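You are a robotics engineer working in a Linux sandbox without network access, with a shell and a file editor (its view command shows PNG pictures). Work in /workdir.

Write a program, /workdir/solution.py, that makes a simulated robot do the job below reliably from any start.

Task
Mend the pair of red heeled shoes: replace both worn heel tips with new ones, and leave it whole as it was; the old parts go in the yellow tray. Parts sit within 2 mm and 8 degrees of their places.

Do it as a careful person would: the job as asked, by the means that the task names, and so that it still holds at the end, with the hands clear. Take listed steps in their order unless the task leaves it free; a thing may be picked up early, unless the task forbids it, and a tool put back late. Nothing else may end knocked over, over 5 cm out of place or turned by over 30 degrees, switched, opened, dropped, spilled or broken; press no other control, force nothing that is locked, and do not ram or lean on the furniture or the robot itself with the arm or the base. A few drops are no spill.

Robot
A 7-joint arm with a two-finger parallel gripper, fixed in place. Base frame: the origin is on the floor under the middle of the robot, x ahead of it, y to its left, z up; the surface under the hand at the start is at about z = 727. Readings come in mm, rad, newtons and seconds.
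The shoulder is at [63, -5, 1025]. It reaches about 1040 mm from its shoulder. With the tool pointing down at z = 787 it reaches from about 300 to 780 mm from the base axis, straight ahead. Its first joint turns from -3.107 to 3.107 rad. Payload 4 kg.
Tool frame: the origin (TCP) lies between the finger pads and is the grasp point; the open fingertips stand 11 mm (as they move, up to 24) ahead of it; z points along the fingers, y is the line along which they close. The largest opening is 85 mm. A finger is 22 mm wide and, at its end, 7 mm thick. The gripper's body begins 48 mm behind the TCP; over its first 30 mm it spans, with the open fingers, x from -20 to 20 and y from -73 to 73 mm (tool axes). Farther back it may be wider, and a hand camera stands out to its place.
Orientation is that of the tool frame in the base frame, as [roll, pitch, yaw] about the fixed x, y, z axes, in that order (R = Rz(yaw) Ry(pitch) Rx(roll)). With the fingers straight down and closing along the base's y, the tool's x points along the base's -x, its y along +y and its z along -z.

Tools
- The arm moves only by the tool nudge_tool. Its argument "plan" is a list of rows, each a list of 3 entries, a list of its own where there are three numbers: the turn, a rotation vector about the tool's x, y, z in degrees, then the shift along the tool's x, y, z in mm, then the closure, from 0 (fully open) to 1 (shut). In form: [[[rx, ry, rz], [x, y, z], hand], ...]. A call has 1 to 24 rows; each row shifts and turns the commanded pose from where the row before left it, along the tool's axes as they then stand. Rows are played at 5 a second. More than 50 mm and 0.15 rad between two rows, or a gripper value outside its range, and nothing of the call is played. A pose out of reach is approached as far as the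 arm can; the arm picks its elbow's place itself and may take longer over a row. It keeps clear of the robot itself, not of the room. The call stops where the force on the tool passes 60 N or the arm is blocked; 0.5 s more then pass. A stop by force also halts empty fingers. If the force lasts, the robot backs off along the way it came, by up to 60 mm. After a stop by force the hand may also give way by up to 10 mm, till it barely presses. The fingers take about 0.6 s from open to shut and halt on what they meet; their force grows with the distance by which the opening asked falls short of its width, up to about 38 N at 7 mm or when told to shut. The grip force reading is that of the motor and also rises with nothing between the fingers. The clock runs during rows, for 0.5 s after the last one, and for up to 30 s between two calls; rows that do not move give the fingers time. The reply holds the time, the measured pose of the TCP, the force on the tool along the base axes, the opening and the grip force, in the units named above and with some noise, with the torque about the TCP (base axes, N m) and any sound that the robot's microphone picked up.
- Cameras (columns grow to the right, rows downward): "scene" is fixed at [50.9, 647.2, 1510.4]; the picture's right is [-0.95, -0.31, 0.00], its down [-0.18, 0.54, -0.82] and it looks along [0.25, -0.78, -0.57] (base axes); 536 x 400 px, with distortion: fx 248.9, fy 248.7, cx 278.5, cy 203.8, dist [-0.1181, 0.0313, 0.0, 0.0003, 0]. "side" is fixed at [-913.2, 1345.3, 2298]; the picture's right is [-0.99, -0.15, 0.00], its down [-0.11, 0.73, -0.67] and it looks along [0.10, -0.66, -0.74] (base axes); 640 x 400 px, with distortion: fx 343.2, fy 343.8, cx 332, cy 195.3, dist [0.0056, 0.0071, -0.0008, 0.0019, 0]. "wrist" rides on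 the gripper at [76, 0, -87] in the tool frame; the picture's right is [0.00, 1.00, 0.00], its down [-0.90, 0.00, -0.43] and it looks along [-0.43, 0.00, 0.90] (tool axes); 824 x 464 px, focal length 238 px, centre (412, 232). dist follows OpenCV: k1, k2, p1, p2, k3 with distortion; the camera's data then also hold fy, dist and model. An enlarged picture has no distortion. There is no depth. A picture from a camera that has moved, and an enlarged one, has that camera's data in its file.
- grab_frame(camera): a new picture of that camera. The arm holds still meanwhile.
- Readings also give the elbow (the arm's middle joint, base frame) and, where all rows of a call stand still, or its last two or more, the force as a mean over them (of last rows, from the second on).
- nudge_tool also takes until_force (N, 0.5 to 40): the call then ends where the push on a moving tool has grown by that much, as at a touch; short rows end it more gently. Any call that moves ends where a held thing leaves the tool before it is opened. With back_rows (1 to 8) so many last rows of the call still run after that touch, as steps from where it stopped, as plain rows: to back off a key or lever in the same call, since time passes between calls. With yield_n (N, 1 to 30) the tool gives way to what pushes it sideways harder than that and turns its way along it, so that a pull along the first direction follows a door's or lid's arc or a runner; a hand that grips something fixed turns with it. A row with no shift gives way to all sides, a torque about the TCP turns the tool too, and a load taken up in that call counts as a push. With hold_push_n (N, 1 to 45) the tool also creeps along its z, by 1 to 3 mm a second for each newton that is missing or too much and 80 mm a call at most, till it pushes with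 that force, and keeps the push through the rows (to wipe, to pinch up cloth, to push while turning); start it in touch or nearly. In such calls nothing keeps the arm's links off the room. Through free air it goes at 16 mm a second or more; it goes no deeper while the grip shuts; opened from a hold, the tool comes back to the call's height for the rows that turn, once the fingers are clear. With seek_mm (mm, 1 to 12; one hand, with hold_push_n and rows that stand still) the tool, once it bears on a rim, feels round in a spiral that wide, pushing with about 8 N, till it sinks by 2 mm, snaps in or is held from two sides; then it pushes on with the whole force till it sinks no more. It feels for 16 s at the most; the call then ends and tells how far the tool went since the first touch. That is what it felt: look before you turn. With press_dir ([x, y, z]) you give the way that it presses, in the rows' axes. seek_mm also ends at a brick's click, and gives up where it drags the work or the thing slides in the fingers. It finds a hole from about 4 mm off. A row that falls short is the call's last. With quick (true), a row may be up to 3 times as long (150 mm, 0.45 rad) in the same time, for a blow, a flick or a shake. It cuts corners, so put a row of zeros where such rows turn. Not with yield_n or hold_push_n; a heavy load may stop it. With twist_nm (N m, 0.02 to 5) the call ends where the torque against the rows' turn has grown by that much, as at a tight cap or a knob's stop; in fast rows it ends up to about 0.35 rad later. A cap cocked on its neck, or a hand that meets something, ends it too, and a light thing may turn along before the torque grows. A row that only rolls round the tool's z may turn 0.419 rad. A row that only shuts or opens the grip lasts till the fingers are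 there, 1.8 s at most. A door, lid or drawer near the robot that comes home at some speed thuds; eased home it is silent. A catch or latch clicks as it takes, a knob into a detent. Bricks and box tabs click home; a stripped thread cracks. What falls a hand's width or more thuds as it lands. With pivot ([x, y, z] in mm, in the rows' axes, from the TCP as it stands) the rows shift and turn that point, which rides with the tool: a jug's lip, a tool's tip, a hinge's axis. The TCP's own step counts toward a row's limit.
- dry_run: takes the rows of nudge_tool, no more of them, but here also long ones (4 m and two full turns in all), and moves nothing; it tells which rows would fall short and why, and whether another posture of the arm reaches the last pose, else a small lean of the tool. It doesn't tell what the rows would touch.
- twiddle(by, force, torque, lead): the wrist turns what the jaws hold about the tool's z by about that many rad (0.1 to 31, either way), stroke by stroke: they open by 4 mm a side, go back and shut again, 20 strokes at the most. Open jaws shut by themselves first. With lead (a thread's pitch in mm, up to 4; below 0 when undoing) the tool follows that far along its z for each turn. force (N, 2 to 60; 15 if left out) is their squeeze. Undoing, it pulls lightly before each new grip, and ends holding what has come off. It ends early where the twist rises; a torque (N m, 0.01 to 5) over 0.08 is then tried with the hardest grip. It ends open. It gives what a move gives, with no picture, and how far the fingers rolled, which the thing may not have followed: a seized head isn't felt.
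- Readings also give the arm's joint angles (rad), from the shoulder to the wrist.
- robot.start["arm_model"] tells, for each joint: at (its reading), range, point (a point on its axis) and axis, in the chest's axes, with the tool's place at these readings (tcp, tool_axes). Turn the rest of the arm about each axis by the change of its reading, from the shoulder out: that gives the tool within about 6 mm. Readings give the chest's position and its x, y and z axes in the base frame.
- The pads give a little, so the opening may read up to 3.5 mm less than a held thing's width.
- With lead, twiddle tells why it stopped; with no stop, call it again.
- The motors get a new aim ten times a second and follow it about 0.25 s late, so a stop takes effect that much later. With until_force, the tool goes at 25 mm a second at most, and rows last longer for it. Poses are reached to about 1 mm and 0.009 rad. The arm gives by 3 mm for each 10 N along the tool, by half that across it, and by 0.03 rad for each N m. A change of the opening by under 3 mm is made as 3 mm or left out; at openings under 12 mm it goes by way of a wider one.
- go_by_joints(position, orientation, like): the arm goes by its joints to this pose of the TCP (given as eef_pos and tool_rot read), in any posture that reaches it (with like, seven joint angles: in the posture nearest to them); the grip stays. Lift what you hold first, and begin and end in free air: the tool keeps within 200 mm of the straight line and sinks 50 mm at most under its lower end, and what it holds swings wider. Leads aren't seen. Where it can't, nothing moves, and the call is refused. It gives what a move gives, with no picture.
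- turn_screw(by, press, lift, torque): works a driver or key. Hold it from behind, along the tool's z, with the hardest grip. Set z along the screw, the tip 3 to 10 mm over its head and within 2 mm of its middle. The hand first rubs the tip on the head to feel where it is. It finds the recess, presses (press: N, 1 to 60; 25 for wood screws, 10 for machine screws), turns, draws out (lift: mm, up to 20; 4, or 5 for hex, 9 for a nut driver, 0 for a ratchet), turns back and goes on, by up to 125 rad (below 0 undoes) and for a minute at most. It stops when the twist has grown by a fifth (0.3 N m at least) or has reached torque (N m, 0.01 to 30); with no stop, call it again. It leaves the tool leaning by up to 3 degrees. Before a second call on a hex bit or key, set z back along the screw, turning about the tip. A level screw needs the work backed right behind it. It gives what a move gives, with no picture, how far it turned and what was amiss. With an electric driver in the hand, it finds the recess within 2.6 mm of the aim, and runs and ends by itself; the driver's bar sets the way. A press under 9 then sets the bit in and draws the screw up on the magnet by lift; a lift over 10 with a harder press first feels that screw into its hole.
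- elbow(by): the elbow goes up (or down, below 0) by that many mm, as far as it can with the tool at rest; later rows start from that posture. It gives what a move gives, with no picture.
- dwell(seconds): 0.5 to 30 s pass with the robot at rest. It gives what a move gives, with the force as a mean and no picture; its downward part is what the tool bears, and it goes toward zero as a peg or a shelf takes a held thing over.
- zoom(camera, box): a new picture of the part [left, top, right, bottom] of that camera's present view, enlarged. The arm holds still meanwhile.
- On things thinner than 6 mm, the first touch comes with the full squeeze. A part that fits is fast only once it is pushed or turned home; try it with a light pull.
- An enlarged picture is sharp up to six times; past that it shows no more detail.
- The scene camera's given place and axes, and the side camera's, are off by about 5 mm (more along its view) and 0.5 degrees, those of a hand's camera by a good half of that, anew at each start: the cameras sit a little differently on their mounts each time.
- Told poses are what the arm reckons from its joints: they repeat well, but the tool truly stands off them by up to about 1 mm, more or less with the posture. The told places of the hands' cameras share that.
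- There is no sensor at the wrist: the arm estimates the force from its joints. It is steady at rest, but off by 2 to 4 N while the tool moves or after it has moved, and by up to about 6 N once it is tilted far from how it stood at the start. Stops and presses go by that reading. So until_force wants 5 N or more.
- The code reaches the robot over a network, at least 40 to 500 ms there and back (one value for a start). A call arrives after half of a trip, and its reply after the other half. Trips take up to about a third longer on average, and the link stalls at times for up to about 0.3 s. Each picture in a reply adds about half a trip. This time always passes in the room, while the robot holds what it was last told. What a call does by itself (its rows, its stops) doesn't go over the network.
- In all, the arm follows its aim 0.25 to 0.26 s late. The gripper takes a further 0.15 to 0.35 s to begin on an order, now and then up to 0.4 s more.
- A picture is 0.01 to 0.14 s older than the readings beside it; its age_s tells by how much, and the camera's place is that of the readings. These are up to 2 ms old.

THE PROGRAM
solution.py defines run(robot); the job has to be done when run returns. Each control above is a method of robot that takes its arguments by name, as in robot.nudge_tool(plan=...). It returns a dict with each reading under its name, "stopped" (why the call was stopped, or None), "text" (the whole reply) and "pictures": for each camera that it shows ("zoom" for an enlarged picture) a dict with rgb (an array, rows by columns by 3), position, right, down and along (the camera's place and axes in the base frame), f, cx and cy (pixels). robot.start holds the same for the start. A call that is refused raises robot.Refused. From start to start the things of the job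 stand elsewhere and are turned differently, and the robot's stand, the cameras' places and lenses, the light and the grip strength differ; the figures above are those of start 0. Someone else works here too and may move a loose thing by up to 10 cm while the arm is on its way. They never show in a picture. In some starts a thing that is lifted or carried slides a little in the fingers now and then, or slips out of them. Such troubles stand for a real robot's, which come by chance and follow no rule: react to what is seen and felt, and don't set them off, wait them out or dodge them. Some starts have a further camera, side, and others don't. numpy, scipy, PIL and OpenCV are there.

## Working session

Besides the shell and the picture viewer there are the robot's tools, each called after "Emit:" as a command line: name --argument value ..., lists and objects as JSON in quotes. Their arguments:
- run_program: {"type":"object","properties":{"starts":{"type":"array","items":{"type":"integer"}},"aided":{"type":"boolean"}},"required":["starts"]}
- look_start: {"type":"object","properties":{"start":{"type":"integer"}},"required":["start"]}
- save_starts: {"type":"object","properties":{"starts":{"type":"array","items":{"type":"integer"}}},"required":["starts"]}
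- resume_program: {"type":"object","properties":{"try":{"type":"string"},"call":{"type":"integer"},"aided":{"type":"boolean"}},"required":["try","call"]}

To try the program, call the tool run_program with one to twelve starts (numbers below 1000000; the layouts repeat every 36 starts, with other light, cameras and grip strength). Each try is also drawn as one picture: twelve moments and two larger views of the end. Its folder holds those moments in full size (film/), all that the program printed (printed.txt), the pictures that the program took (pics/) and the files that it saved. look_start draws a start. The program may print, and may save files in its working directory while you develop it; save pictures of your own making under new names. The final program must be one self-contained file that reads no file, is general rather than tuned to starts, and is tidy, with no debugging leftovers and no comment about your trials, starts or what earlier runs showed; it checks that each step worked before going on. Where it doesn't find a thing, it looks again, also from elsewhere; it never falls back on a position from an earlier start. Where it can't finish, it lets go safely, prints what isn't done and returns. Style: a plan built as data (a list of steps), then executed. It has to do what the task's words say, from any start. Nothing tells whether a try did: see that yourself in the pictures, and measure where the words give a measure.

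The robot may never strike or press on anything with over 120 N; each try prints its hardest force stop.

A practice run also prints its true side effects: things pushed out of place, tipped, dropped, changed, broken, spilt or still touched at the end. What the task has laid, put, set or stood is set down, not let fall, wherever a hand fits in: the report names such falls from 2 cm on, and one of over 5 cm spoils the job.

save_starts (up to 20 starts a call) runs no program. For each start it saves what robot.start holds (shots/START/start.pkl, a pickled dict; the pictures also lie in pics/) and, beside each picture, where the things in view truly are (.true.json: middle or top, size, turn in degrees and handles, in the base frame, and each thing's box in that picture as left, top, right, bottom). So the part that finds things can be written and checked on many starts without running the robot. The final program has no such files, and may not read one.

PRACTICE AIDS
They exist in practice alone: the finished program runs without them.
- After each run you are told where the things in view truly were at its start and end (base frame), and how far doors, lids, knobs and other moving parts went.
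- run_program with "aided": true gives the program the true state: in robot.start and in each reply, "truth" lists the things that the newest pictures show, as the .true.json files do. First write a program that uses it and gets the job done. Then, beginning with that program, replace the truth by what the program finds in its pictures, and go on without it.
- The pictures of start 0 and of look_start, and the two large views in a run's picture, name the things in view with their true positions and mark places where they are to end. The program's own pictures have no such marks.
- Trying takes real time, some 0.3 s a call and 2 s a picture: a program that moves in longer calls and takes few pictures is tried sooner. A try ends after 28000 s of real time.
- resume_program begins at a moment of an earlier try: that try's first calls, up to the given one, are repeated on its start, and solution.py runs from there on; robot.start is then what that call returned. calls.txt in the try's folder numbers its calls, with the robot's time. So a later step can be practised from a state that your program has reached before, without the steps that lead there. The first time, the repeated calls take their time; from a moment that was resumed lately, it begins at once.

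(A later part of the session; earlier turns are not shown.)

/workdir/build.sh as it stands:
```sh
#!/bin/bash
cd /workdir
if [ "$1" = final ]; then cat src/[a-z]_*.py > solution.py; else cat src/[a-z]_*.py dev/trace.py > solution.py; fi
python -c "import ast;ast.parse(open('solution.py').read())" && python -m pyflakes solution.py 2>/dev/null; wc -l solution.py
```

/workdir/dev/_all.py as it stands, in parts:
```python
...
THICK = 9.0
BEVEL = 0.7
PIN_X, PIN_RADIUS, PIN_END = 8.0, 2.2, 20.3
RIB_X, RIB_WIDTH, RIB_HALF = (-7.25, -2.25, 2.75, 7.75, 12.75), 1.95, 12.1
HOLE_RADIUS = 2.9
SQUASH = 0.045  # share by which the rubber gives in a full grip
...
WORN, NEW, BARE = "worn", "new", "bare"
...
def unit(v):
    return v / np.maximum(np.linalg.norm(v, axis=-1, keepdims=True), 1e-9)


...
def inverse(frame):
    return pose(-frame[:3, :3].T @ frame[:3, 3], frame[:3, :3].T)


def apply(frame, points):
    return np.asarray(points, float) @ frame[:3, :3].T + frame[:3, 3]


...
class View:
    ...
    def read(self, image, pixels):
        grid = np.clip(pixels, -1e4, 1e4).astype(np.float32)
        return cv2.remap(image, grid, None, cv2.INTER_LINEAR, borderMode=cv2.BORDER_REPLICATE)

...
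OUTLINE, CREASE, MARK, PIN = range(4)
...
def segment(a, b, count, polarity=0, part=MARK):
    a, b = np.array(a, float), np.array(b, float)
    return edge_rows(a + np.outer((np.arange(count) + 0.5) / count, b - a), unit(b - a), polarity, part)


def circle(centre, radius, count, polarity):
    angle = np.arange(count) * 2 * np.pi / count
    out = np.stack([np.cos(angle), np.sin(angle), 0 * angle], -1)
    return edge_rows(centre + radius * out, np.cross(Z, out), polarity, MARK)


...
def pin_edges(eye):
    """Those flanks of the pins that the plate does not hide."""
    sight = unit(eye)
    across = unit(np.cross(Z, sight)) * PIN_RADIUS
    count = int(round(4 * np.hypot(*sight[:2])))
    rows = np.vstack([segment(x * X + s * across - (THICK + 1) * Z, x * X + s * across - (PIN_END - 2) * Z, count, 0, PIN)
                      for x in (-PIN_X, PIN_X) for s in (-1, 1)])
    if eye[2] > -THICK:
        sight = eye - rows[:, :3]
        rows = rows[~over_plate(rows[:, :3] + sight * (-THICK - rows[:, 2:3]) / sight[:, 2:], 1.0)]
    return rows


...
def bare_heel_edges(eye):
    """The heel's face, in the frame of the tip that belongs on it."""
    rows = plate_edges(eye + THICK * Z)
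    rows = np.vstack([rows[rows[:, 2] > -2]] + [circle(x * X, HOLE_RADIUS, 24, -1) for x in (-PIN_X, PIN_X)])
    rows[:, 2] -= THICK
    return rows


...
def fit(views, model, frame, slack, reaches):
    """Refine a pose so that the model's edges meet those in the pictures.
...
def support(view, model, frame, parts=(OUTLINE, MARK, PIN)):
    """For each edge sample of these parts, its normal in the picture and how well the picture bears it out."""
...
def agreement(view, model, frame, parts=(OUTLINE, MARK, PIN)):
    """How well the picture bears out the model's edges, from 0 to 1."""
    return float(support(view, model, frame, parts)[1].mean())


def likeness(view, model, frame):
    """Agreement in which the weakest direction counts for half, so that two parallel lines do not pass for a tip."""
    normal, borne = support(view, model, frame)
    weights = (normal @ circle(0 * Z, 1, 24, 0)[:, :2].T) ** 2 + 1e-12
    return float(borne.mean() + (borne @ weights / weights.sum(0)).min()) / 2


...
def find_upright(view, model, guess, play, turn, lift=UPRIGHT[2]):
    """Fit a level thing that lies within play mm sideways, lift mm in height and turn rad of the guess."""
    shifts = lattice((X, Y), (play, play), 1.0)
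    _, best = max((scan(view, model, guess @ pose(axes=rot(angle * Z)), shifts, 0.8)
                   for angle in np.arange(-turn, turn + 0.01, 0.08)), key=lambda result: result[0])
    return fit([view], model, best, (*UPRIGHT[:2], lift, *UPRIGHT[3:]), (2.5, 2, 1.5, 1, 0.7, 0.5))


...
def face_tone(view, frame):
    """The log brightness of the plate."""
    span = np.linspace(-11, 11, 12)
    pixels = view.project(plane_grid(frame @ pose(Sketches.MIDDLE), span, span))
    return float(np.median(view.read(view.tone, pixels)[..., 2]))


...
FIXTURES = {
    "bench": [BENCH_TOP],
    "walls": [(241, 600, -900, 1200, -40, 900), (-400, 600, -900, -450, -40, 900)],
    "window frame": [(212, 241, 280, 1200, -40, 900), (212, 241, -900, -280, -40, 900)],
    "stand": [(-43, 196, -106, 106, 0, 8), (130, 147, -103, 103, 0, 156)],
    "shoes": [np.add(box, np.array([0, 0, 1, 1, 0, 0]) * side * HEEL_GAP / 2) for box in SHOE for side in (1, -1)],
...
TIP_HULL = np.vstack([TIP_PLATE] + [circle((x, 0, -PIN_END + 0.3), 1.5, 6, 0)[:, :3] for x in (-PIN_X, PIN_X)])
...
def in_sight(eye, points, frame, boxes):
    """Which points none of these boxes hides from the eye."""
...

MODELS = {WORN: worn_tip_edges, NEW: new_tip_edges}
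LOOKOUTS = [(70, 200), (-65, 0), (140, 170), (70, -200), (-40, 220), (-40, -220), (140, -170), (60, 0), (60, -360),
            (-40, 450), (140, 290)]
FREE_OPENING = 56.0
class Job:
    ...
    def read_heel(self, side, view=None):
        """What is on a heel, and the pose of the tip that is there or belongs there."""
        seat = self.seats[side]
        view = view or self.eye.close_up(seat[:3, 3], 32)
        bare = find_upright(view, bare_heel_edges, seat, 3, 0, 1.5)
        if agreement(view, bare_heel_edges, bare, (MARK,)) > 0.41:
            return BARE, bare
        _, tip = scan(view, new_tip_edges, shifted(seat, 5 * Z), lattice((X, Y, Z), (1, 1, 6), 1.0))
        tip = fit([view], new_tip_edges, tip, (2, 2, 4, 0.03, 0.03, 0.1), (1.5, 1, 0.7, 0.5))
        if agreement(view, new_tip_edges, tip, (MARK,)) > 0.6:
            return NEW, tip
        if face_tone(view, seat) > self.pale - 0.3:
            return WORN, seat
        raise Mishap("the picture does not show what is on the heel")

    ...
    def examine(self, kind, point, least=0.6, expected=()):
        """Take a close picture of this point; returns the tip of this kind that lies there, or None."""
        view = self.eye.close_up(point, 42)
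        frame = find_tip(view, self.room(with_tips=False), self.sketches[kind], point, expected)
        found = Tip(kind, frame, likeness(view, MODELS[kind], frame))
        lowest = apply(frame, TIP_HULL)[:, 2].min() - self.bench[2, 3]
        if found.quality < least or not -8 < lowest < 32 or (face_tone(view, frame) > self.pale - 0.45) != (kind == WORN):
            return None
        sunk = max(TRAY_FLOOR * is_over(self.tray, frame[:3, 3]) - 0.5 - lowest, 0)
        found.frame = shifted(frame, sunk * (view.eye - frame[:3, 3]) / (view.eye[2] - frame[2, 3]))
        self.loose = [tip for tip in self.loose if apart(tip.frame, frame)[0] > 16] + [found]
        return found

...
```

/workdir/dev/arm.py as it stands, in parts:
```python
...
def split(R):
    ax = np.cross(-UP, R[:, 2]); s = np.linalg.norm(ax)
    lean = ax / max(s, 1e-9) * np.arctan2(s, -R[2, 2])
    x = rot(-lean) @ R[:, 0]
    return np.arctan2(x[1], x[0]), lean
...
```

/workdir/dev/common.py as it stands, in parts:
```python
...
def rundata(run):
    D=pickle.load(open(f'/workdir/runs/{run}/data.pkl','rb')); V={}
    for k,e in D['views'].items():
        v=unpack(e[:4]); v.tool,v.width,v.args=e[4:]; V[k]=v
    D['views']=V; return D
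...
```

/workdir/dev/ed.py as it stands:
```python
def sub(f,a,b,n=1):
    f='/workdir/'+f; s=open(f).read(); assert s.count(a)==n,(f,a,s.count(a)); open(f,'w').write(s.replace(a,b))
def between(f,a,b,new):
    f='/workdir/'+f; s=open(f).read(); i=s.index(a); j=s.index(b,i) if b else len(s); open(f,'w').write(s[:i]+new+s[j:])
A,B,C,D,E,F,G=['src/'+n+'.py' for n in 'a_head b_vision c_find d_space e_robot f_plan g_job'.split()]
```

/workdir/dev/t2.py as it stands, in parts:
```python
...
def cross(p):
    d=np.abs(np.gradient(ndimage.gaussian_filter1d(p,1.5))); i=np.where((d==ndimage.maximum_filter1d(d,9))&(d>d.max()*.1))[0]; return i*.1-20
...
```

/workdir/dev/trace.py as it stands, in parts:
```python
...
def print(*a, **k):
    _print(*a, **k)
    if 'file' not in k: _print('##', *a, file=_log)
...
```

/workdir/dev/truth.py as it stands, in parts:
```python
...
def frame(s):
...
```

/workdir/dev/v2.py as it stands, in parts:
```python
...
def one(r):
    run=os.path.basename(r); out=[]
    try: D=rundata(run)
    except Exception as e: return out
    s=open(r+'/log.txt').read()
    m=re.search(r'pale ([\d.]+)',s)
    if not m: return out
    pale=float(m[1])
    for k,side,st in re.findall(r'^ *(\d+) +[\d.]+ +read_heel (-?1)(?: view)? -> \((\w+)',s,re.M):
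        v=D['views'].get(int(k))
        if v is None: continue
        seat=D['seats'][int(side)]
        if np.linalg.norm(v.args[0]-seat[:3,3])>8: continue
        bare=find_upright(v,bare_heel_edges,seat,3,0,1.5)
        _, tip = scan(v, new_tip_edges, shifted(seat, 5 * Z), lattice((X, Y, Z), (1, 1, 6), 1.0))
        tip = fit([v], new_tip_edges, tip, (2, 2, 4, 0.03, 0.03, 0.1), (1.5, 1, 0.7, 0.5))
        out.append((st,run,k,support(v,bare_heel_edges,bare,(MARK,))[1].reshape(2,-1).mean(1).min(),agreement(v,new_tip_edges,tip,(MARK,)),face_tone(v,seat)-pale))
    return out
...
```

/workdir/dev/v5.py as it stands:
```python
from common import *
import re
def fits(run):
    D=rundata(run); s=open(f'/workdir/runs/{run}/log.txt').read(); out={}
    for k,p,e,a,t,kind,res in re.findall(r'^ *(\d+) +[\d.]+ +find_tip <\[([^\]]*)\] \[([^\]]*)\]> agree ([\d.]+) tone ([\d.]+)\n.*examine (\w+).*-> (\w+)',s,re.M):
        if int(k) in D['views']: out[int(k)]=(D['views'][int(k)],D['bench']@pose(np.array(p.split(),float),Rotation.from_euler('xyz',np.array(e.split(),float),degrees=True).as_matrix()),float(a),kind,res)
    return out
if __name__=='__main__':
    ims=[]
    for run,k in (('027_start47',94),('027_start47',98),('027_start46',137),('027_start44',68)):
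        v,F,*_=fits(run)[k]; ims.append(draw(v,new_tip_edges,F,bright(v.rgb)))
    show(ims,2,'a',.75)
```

View /workdir/v/a.png

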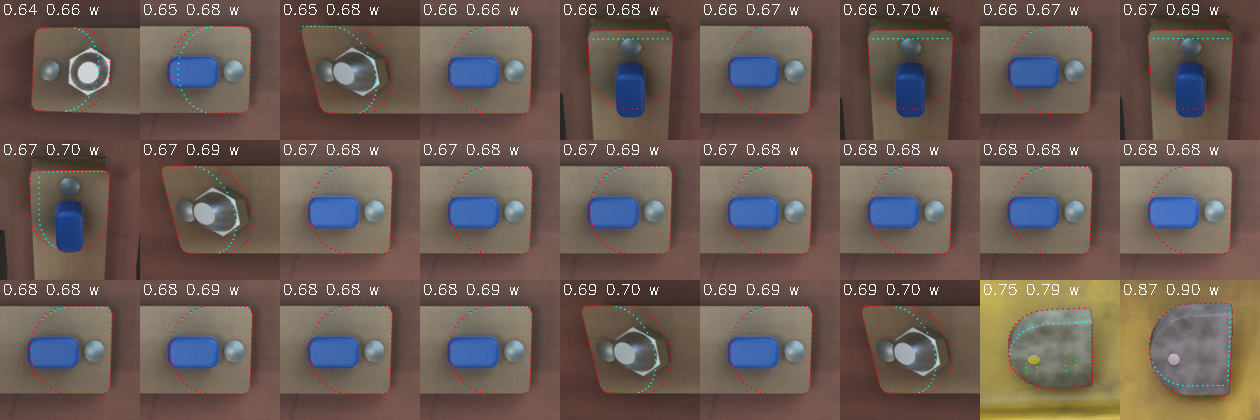

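```bash
cd /workdir/dev && cat > v9.py <<'EOF'
from v5 import *
R=[];P=[]
for r in sorted(glob.glob('/workdir/runs/03[56]*')):
    run=os.path.basename(r); D=rundata(run); s=open(r+'/log.txt').read()
    for k,side in re.findall(r'^ *(\d+) +[\d.]+ +read_heel (-?1) -> \(bare',s,re.M):
        v=D['views'][int(k)]; seat=D['seats'][int(side)]
        def rim(eye):
            rows=bare_heel_edges(eye); return rows[rows[:,7]!=MARK]
        F=find_upright(v,rim,seat,3,0,1.5); row=[]
        for x in (-8,8):
            best=max(((agreement(v,lambda e:circle(np.array([x+dx,dy,-THICK]),rad,24,-1),F),x+dx,dy,rad) for dx in np.arange(-1.5,1.6,.25) for dy in (-.25,0,.25) for rad in (2.6,2.75,2.9,3.05)))
            row+=best
        R.append(row+list((inverse(seat)@F)[:3,3]))
print(np.median(R,0),np.std(R,0))
for run in ('026_start16','023_start9','023_start16','023_start7','026_start30'):
    for k,(v,F,a,kind,res) in fits(run).items():
        e=unit(apply(inverse(F),v.eye))
        if res=='Tip' and kind=='new' and abs(e[1])>.8 and e[2]<.2:
            F=fit([v],plate_edges,F,(2,2,2,.05,.05,.05),(1,.7,.5)); row=[]
            across=unit(np.cross(Z,e))
            for x in (-8,8):
                row+=max((agreement(v,lambda _:np.vstack([segment((x+dx)*X+s*rad*across-12*Z,(x+dx)*X+s*rad*across-18*Z,6,0,PIN) for s in (-1,1)]),F),x+dx,rad) for dx in np.arange(-1.5,1.6,.25) for rad in (1.9,2.05,2.2,2.35,2.5))
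            P.append(row)
print(len(P),np.median(P,0),np.std(P,0))
EOF
python v9.py
```

```text
[ 0.95 -7.    0.    2.75  0.94  8.    0.    2.75 -0.06 -0.12 -0.3 ] [0.2  0.32 0.16 0.09 0.19 0.25 0.14 0.09 0.75 0.74 0.38]
25 [ 0.81 -7.25  2.05  0.85  8.    1.9 ] [0.15 1.1  0.22 0.15 0.64 0.21]
```

```bash
cd /workdir/dev && python - <<'EOF'
from ed import *
sub(A,"PIN_X, PIN_RADIUS, PIN_END = 8.0, 2.2, 20.3","PIN_X, PIN_RADIUS, PIN_END = (-7.0, 8.0), 2.05, 20.3")
sub(A,"HOLE_RADIUS = 2.9","HOLE_RADIUS = 2.75")
sub(B,"(-PIN_X, PIN_X)","PIN_X",2); sub(D,"(-PIN_X, PIN_X)","PIN_X")
EOF
python v2.py; sed 's/\[1\].reshape(2,-1).mean(1).min()/[1].mean()/' v2.py > v2b.py; python v2b.py | grep -A1 "^worn\|^bare\|^new"
```

```text
worn 105
[[ 0.1   0.12  0.14  0.2   0.26  0.28  0.96]
 [ 0.08  0.08  0.09  0.11  0.14  0.15  0.21]
 [-1.   -0.09  0.    0.    0.03  0.06  0.08]]
bare 132
[[ 0.74  0.8   0.89  0.96  0.98  0.98  0.99]
 [ 0.05  0.09  0.13  0.19  0.26  0.31  0.36]
 [-1.32 -1.28 -1.18 -0.98 -0.69 -0.49 -0.34]]
new 131
[[ 0.01  0.03  0.05  0.19  0.25  0.28  0.31]
 [ 0.96  0.97  0.98  0.99  1.    1.    1.  ]
 [-0.83 -0.79 -0.74 -0.65 -0.56 -0.51 -0.49]]
[('worn', '027_start36', '101', np.float64(0.9602310736821845), 0.20684425172271592, -0.9985642433166504)]
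worn 105
[[ 0.29  0.3   0.31  0.34  0.37  0.4   0.98]
--
bare 132
[[ 0.74  0.82  0.91  0.97  0.98  0.99  0.99]
--
new 131
[[ 0.03  0.07  0.11  0.21  0.26  0.3   0.34]
```

```bash
cd /workdir/dev && python - <<'EOF'
from ed import *
sub(G,"if agreement(view, bare_heel_edges, bare, (MARK,)) > 0.41:","if min(hole.mean() for hole in np.split(support(view, bare_heel_edges, bare, (MARK,))[1], 2)) > 0.5:")
sub(G,"MODELS = {WORN: worn_tip_edges, NEW: new_tip_edges}\n","MODELS = {WORN: worn_tip_edges, NEW: new_tip_edges}\nHANDICAP = {WORN: 0.13, NEW: 0.0}  # an outline without ribs is more easily met by chance\n")
sub(G,"likeness(view, MODELS[kind], frame))","likeness(view, MODELS[kind], frame) - HANDICAP[kind])")
sub(G,"""        lowest = apply(frame, TIP_HULL)[:, 2].min() - self.bench[2, 3]
        if found.quality < least or not -8 < lowest < 32 or (face_tone(view, frame) > self.pale - 0.45) != (kind == WORN):
            return None
""","""        lowest = apply(frame, TIP_HULL)[:, 2].min() - self.bench[2, 3]
        is_pale = face_tone(view, frame) > self.pale - 0.45
        off_the_rack = in_sight(frame[:3, 3] + 99 * Z, frame[:3, 3] - 99 * Z, self.bench, FIXTURES["stud rack"])
        if not (found.quality >= least and -8 < lowest < 32 and is_pale == (kind == WORN) and off_the_rack):
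            return None
""")
EOF
cd ..; ./build.sh; W=250 ./lg 035_start52 | grep -B5 -A4 "SHORT" | cut -c1-250; echo; for r in 035_start51 035_start53 036_start62; do grep -B3 -A6 " press_home" runs/$r/log.txt | sed 's/  */ /g; s/; the commanded pose[^]]*//' | cut -c1-260; echo; done;  grep -B9 "Trying" runs/036_start62/log.txt | sed 's/  */ /g; s/; the commanded pose[^[]*//' | cut -c1-170
```

```text
1824 solution.py

102 151.0 held [-0.6 0.1 15.2] [ 7.8 -8.1 -89.8] w 32.5
104 171.4 ! None [] F [0.3 1.4 8.6] w 34.0 <[ -0.3 -48.5 168.6] [180. 10. 90.]> aim z 10.74 
104 171.4 SEEK ['mean force: [0.14, -0.16, 7.87]', 'the tool went since the first touch: [-0.7, -0.1, -3.7]'] <[ -0.3 -48.5 168.6] [180. 10. 90.]> F [0.3 1.4 8.6]
106 175.5 press_home -1
107 177.3 approach <[ -0. -52. 174.] [180. 0. 0.]>
110 185.1 ! stopped in row 10: the force on the tool changed by as much as was asked; the commanded po [] F [0.2 1.4 2.8] w 0.0 <[ 0.3 -51.8 177.7] [180. 0. -0.]> aim z 32.19 
111 186.3 ! None [] F [-1.1 1.6 8.4] w 0.0 <[ 0.6 -51.8 177.7] [-180. -0. -0.]> aim z 0.00 
112 187.6 ! None [] F [-3.1 1.2 15.1] w 0.0 <[ 0.6 -51.8 177.7] [-180. -0. -0.]> aim z -4.00 
113 188.8 ! None [] F [-2.1 2.1 15.1] w 0.0 <[ 1. -51.8 175. ] [-180. -0. -0.]> aim z -5.30 
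114 190.1 ! None ['heard: snap'] F [-2.6 1.3 21.4] w 0.0 <[ 0.9 -51.8 173.6] [-180. -0. -0.]> aim z -7.90 

140 254.4 held [-3.3 0.1 19.1] [ 19.5 -19.5 -88.1] w 32.4
142 271.5 ! stopped in row 3: it sank and bears again, or is held from two sides] F [-1.4 -1.7 2.2] w 34.0 <[ -0.7 -39.4 167.9] [178. 31. 89.]> aim z 12.51 
142 271.5 SEEK ['mean force: [0.09, -1.65, 10.46]', 'the tool went since the first touch: [-3.0, -1.2, -6.1]', 'stopped in row 3: it sank and bears again, or is held from two sides] <[ -0.7 -39.4 167.9] [178. 31. 89.]> F [-1.4 -1.7 2.2]
144 275.6 press_home -1
145 277.5 approach <[ 0. -52. 174.] [180. 0. 0.]>
148 286.8 ! stopped in row 10: the force on the tool changed by as much as was asked; the commanded po [] F [0.8 0.5 1.8] w 0.0 <[ 0.1 -53. 178.4] [-180. -0. 0.]> aim z 31.54 
150 289.7 ! None [] F [-2.3 -1.7 10.4] w 0.0 <[ 0.1 -52.9 178.2] [-180. -0. 0.]> aim z -3.80 
151 291.1 ! None [] F [-1.4 -2. 14.2] w 0.0 <[ 0.2 -52.8 178.1] [180. -1. -0.]> aim z -7.70 
152 292.6 ! None [] F [-3.1 -2.9 19.3] w 0.0 <[ 0.3 -52.7 178. ] [180. -1. -0.]> aim z -11.60 
153 294.0 ! None [] F [-4.9 -4.6 23.8] w 0.0 <[ 0.5 -52.7 178. ] [180. -0. -0.]> aim z -15.60 

 94 141.3 held [ 1.1 0.1 16.7] [ -0.5 0.4 -90.1] w 32.5
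 96 162.1 ! None [] F [-5. 0.9 9.1] w 33.9 <[ 0.3 50.1 170.1] [180. -1. 90.]> aim z 10.81 
 96 162.1 SEEK ['mean force: [-0.01, 0.35, 7.97]', 'the tool went since the first touch: [0.1, -0.7, -4.1]'] <[ 0.3 50.1 170.1] [180. -1. 90.]> F [-5. 0.9 9.1]
 98 166.4 press_home 1
 99 168.4 approach <[ 0. 52. 174.] [180. 0. 0.]>
102 176.2 ! stopped in row 10: the force on the tool changed by as much as was asked; the commanded po [] F [ 0.4 -0.4 1.2] w 0.0 <[ 0.1 51.8 177.6] [-180. 0. 0.]> aim z 32.42 
103 177.5 ! None [] F [-0.4 -1.9 8.1] w 0.0 <[ 0.2 51.8 177.5] [-180. -0. 0.]> aim z 0.10 
104 178.9 ! None [] F [-0.9 -3.7 15.5] w 0.0 <[ 0.2 51.9 177.5] [180. -0. 0.]> aim z -3.90 
105 180.2 ! None [] F [-1.4 -4.8 20.8] w 0.0 <[ 0.4 51.9 177.2] [180. -0. 0.]> aim z -7.60 
106 181.5 ! None ['heard: snap'] F [-0.7 -4. 21.1] w 0.0 <[ 0.6 52.2 173.5] [180. -0. 0.]> aim z -7.90 

 17 22.3 grasp_to_pull 0.00 46.00 <[ 3. 52. 165.7] [180. 0. 0.]> [ 3. 0. 15.9] lean 0 yaw -0 0.0s
 17 22.3 approach <[ 3. 52. 165.7] [180. 0. 0.]>
 19 27.3 close_on worn <[ 0. 52. 149.8] [0. 0. 0.]> <[ 3. 52. 165.7] [180. 0. 0.]> 34.00
 22 32.1 held [-2.6 0.2 16.5] [-0.2 -0.1 -0. ] w 33.9
 23 33.3 ! None [] F [ 1.1 1.6 -10.3] w 33.9 <[ 2.7 52.3 166.3] [-180. 0. -0.]> aim z -0.60 
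 24 34.5 ! None [] F [ 1.4 0.3 -15.4] w 33.9 <[ 2.4 52.2 169.3] [-180. 0. -0.]> aim z 0.90 
 25 35.7 ! stopped in row 2: the held thing left the tool[] F [1.1 0.5 0. ] w 0.0 <[ 3.7 51.6 179.5] [-180. 0. -0.]> aim z -4.80 
 26 36.6 TUG False peak 15.4 dist 446 [1.01, 0.49, -0.16, 1.73, 0.09, 0.93, 0.45]
 30 41.7 read_heel 1 -> (worn, <[ 0. 52. 149.8] [0. 0. 0.]>)
## Trying again: the worn tip did not come off in the fingers.
```

```bash
cd /workdir; grep -B7 -A7 "SHORT" runs/035_start52/log.txt | sed 's/  */ /g' | cut -c1-230; echo; ./lg 036_start61 | grep -B8 -A3 "moved (10.13" | cut -c1-150;  grep -m12 " ! \|TUG" runs/036_start61/log.txt | sed 's/  */ /g' | cut -c1-130 | tail -8
```

```text
 46 71.3 place_in_tray 0.00 45.90 <[ 54.1 -198.7 40.5] [180. 0. 0.]> 0.0s
 46 71.3 approach <[ 54.1 -198.7 40.5] [180. 0. 0.]>
 50 77.8 tray_misfit 0.01
 50 77.8 set_down <[ 54.1 -198.7 40.5] [180. 0. 0.]>
 51 77.8 find_held moved (1.49, 0.07) agree 0.82
 51 77.8 measure_held -> True
 51 77.8 held [-2.2 -0.1 14.4] [-0.2 -4.2 -0. ] w 33.9
 56 87.2 ! None [] F [-0.7 0.5 -0.7] w 45.4 <[ 53.7 -197.9 214.6] [-180. 0. 0.]> aim z 0.40 SHORT [-3.06, -0.953, -1.871, 1.18, -0.89, 1.569, 0.894]
 56 87.2 ELBOW 74.89289633375256 [-3.06, -0.953, -1.871, 1.18, -0.89, 1.569, 0.894]
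 56 87.2 stretch
 60 99.4 locate_tray -> view
 60 99.4 tray <[ 22. -200. 0.] [0. 0. 0.]> 1.0 0.45253432
 61 99.4 find_tip <[ 51. -199.4 22.2] [-0. 0. -0.]> agree 0.95 tone 4.88
 61 99.4 examine worn [ 50. -198. 14.] -> Tip(worn,<[ 50.9 -199.4 23.5] [-0. 0. -0.]>)
 62 99.4 find_tip <[ -9.3 -199.3 19.3] [ 0. 0. -0.]> agree 0.95 tone 4.79

 17 18.3 approach <[ 1. 52. 165.6] [180. -5. 0.]>
 22 28.6 held [-2.6 -0.1 15.6] [ 0.1 5. -0.1] w 34.0
 30 36.7 ! None ['heard: pop'] F [-1.7 -3.3 4.8] w 34.0 <[ 4.9 53.5 211.6] [-180. -6. 0.]> aim z -14.61 
 30 36.7 TUG True peak 34.1 dist 528 [0.27, 0.6, 0.43, 1.54, -0.29, 0.97, 0.16]
 30 36.7 put_in_tray
 30 36.7 place_in_tray 0.05 46.00 <[ -5.7 -199.5 41.4] [180. 0. 0.]> 0.0s
 30 36.7 approach <[ -5.7 -199.5 41.4] [180. 0. 0.]>
 33 41.1 tray_misfit 0.01
 34 41.1 find_held moved (10.13, 0.47) agree 0.67
 34 41.1 held [-4.6 -0.1 25.5] [ -0.6 -22. 0.5] w 32.4
 40 49.7 tray <[ 22. -200. 0.] [0. 0. 0.]> 1.0 0.51676524
 41 49.7 find_tip <[ -3. -187.1 18.1] [-34. 1. -1.]> agree 0.91 tone 5.04
 28 34.7 ! None [] F [ 8.2 -5.1 -33. ] w 34.0 <[ -0.1 52. 170.8] [180. -4. 0.]> aim z 17.19 
 29 35.7 ! None [] F [ 5.6 -2.6 -34.1] w 34.0 <[ -1.1 52.1 174. ] [180. -4. 0.]> aim z 18.49 
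 30 36.7 ! None ['heard: pop'] F [-1.7 -3.3 4.8] w 34.0 <[ 4.9 53.5 211.6] [-180. -6. 0.]> aim z -14.61 
 30 36.7 TUG True peak 34.1 dist 528 [0.27, 0.6, 0.43, 1.54, -0.29, 0.97, 0.16]
 47 59.5 ! None [] F [ 0.1 -1. -10. ] w 34.0 <[ 0.5 -52.1 165.6] [180. -5. 0.]> aim z 0.05 
 48 60.5 ! None [] F [ -0.2 -0.1 -17.5] w 34.0 <[ 0.3 -52.1 167.8] [180. -5. 0.]> aim z 2.35 
 49 61.6 ! None ['heard: pop'] F [-0.1 1.7 -1.5] w 34.0 <[ 1. -52.3 179.2] [180. -5. 0.]> aim z -4.55 
 49 61.6 TUG True peak 17.5 dist 529 [0.06, 0.61, 0.43, 1.53, -0.31, 0.98, 0.38]
```

```bash
cd /workdir; cat > dev/v10.py <<'EOF'
import re,glob,numpy as np
R=[]
for r in sorted(glob.glob('/workdir/runs/019_*')+glob.glob('/workdir/runs/0[23]*')):
    try: s=open(r+'/log.txt').read()
    except: continue
    for m in re.finditer(r'grasp_to_pull[^\n]*lean (\d+) yaw (-?\d+).*?close_on worn <[^>]*> <\[([^\]]*)\](.*?)TUG (\w+) peak ([\d.]+)(.*?find_held moved \(([\d.]+), ([\d.]+))',s,re.S):
        z0=float(m[3].split()[2])
        seq=[(-float(f.split()[2]),float(p.split()[2])-z0) for f,p in re.findall(r'F \[([^\]]*)\] w [\d.]+ <\[([^\]]*)\]',m[4])]
        R.append((float(m[6]),r.split('/')[-1],m[1],m[2],m[5],' '.join(f'{a:.0f}@{b:.1f}' for a,b in seq),m[8],m[9]))
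R.sort(reverse=True); print(len(R),np.percentile([r[0] for r in R],[0,10,50,90,97,100]))
for r in R[:10]+[r for r in R if r[4]=='False']: print(*r)
EOF
python dev/v10.py; grep -n "TUG" runs/035_start52/log.txt
```

```text
117 [ 6.2   10.38  18.7   23.8   27.408 34.1  ]
34.1 036_start61 5 -0 True 13@0.0 21@0.3 25@2.3 28@3.4 33@5.2 34@8.4 -5@46.0 10.13 0.47
28.2 022_start33 10 0 True 12@-0.4 21@-0.4 22@1.7 28@2.9 2@22.8 0.76 0.13
28.1 020_start23 0 0 True 9@0.4 17@0.4 25@1.8 28@3.8 1@22.5 0.81 0.16
27.6 020_start21 20 0 True 13@0.2 18@1.2 22@1.7 25@4.7 28@6.8 27@10.7 1@35.7 3.37 0.35
27.2 035_start58 0 -0 True 8@-0.1 17@-0.1 21@1.0 27@2.2 1@22.3 1.60 0.15
26.8 027_start41 0 0 True 8@0.2 15@0.2 21@1.5 27@2.8 1@21.8 0.78 0.15
26.7 022_start35 30 0 True 11@1.0 17@1.0 21@1.8 27@2.3 -1@30.4 1.01 0.03
26.6 020_start35 30 -0 True 12@0.2 18@0.3 22@1.5 27@1.8 -0@26.0 1.18 0.23
26.3 036_start69 5 -0 True 7@-0.5 14@-0.5 20@-0.4 26@1.0 -3@20.4 0.69 0.16
24.3 020_start24 0 -0 True 14@0.0 20@1.4 24@2.7 1@22.0 1.89 0.14
19.7 027_start42 5 -90 False 7@-0.1 16@-0.1 19@-0.1 20@0.0 20@0.1 19@1.6 -10@7.4 0.52 0.01
19.3 027_start40 0 0 False 7@0.7 18@0.7 19@3.9 -0@16.3 5.64 0.08
15.4 036_start62 0 -0 False 10@0.6 15@3.6 -0@13.8 5.74 0.07
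18: 26   39.3     TUG True peak 18.9 dist 495 [-2.54, -0.78, -2.12, 1.54, -0.69, 1.22, 0.44]
40: 46   71.3     TUG True peak 9.3 dist 487 [-2.68, -0.86, -1.94, 1.56, -0.82, 1.31, 0.76]
```

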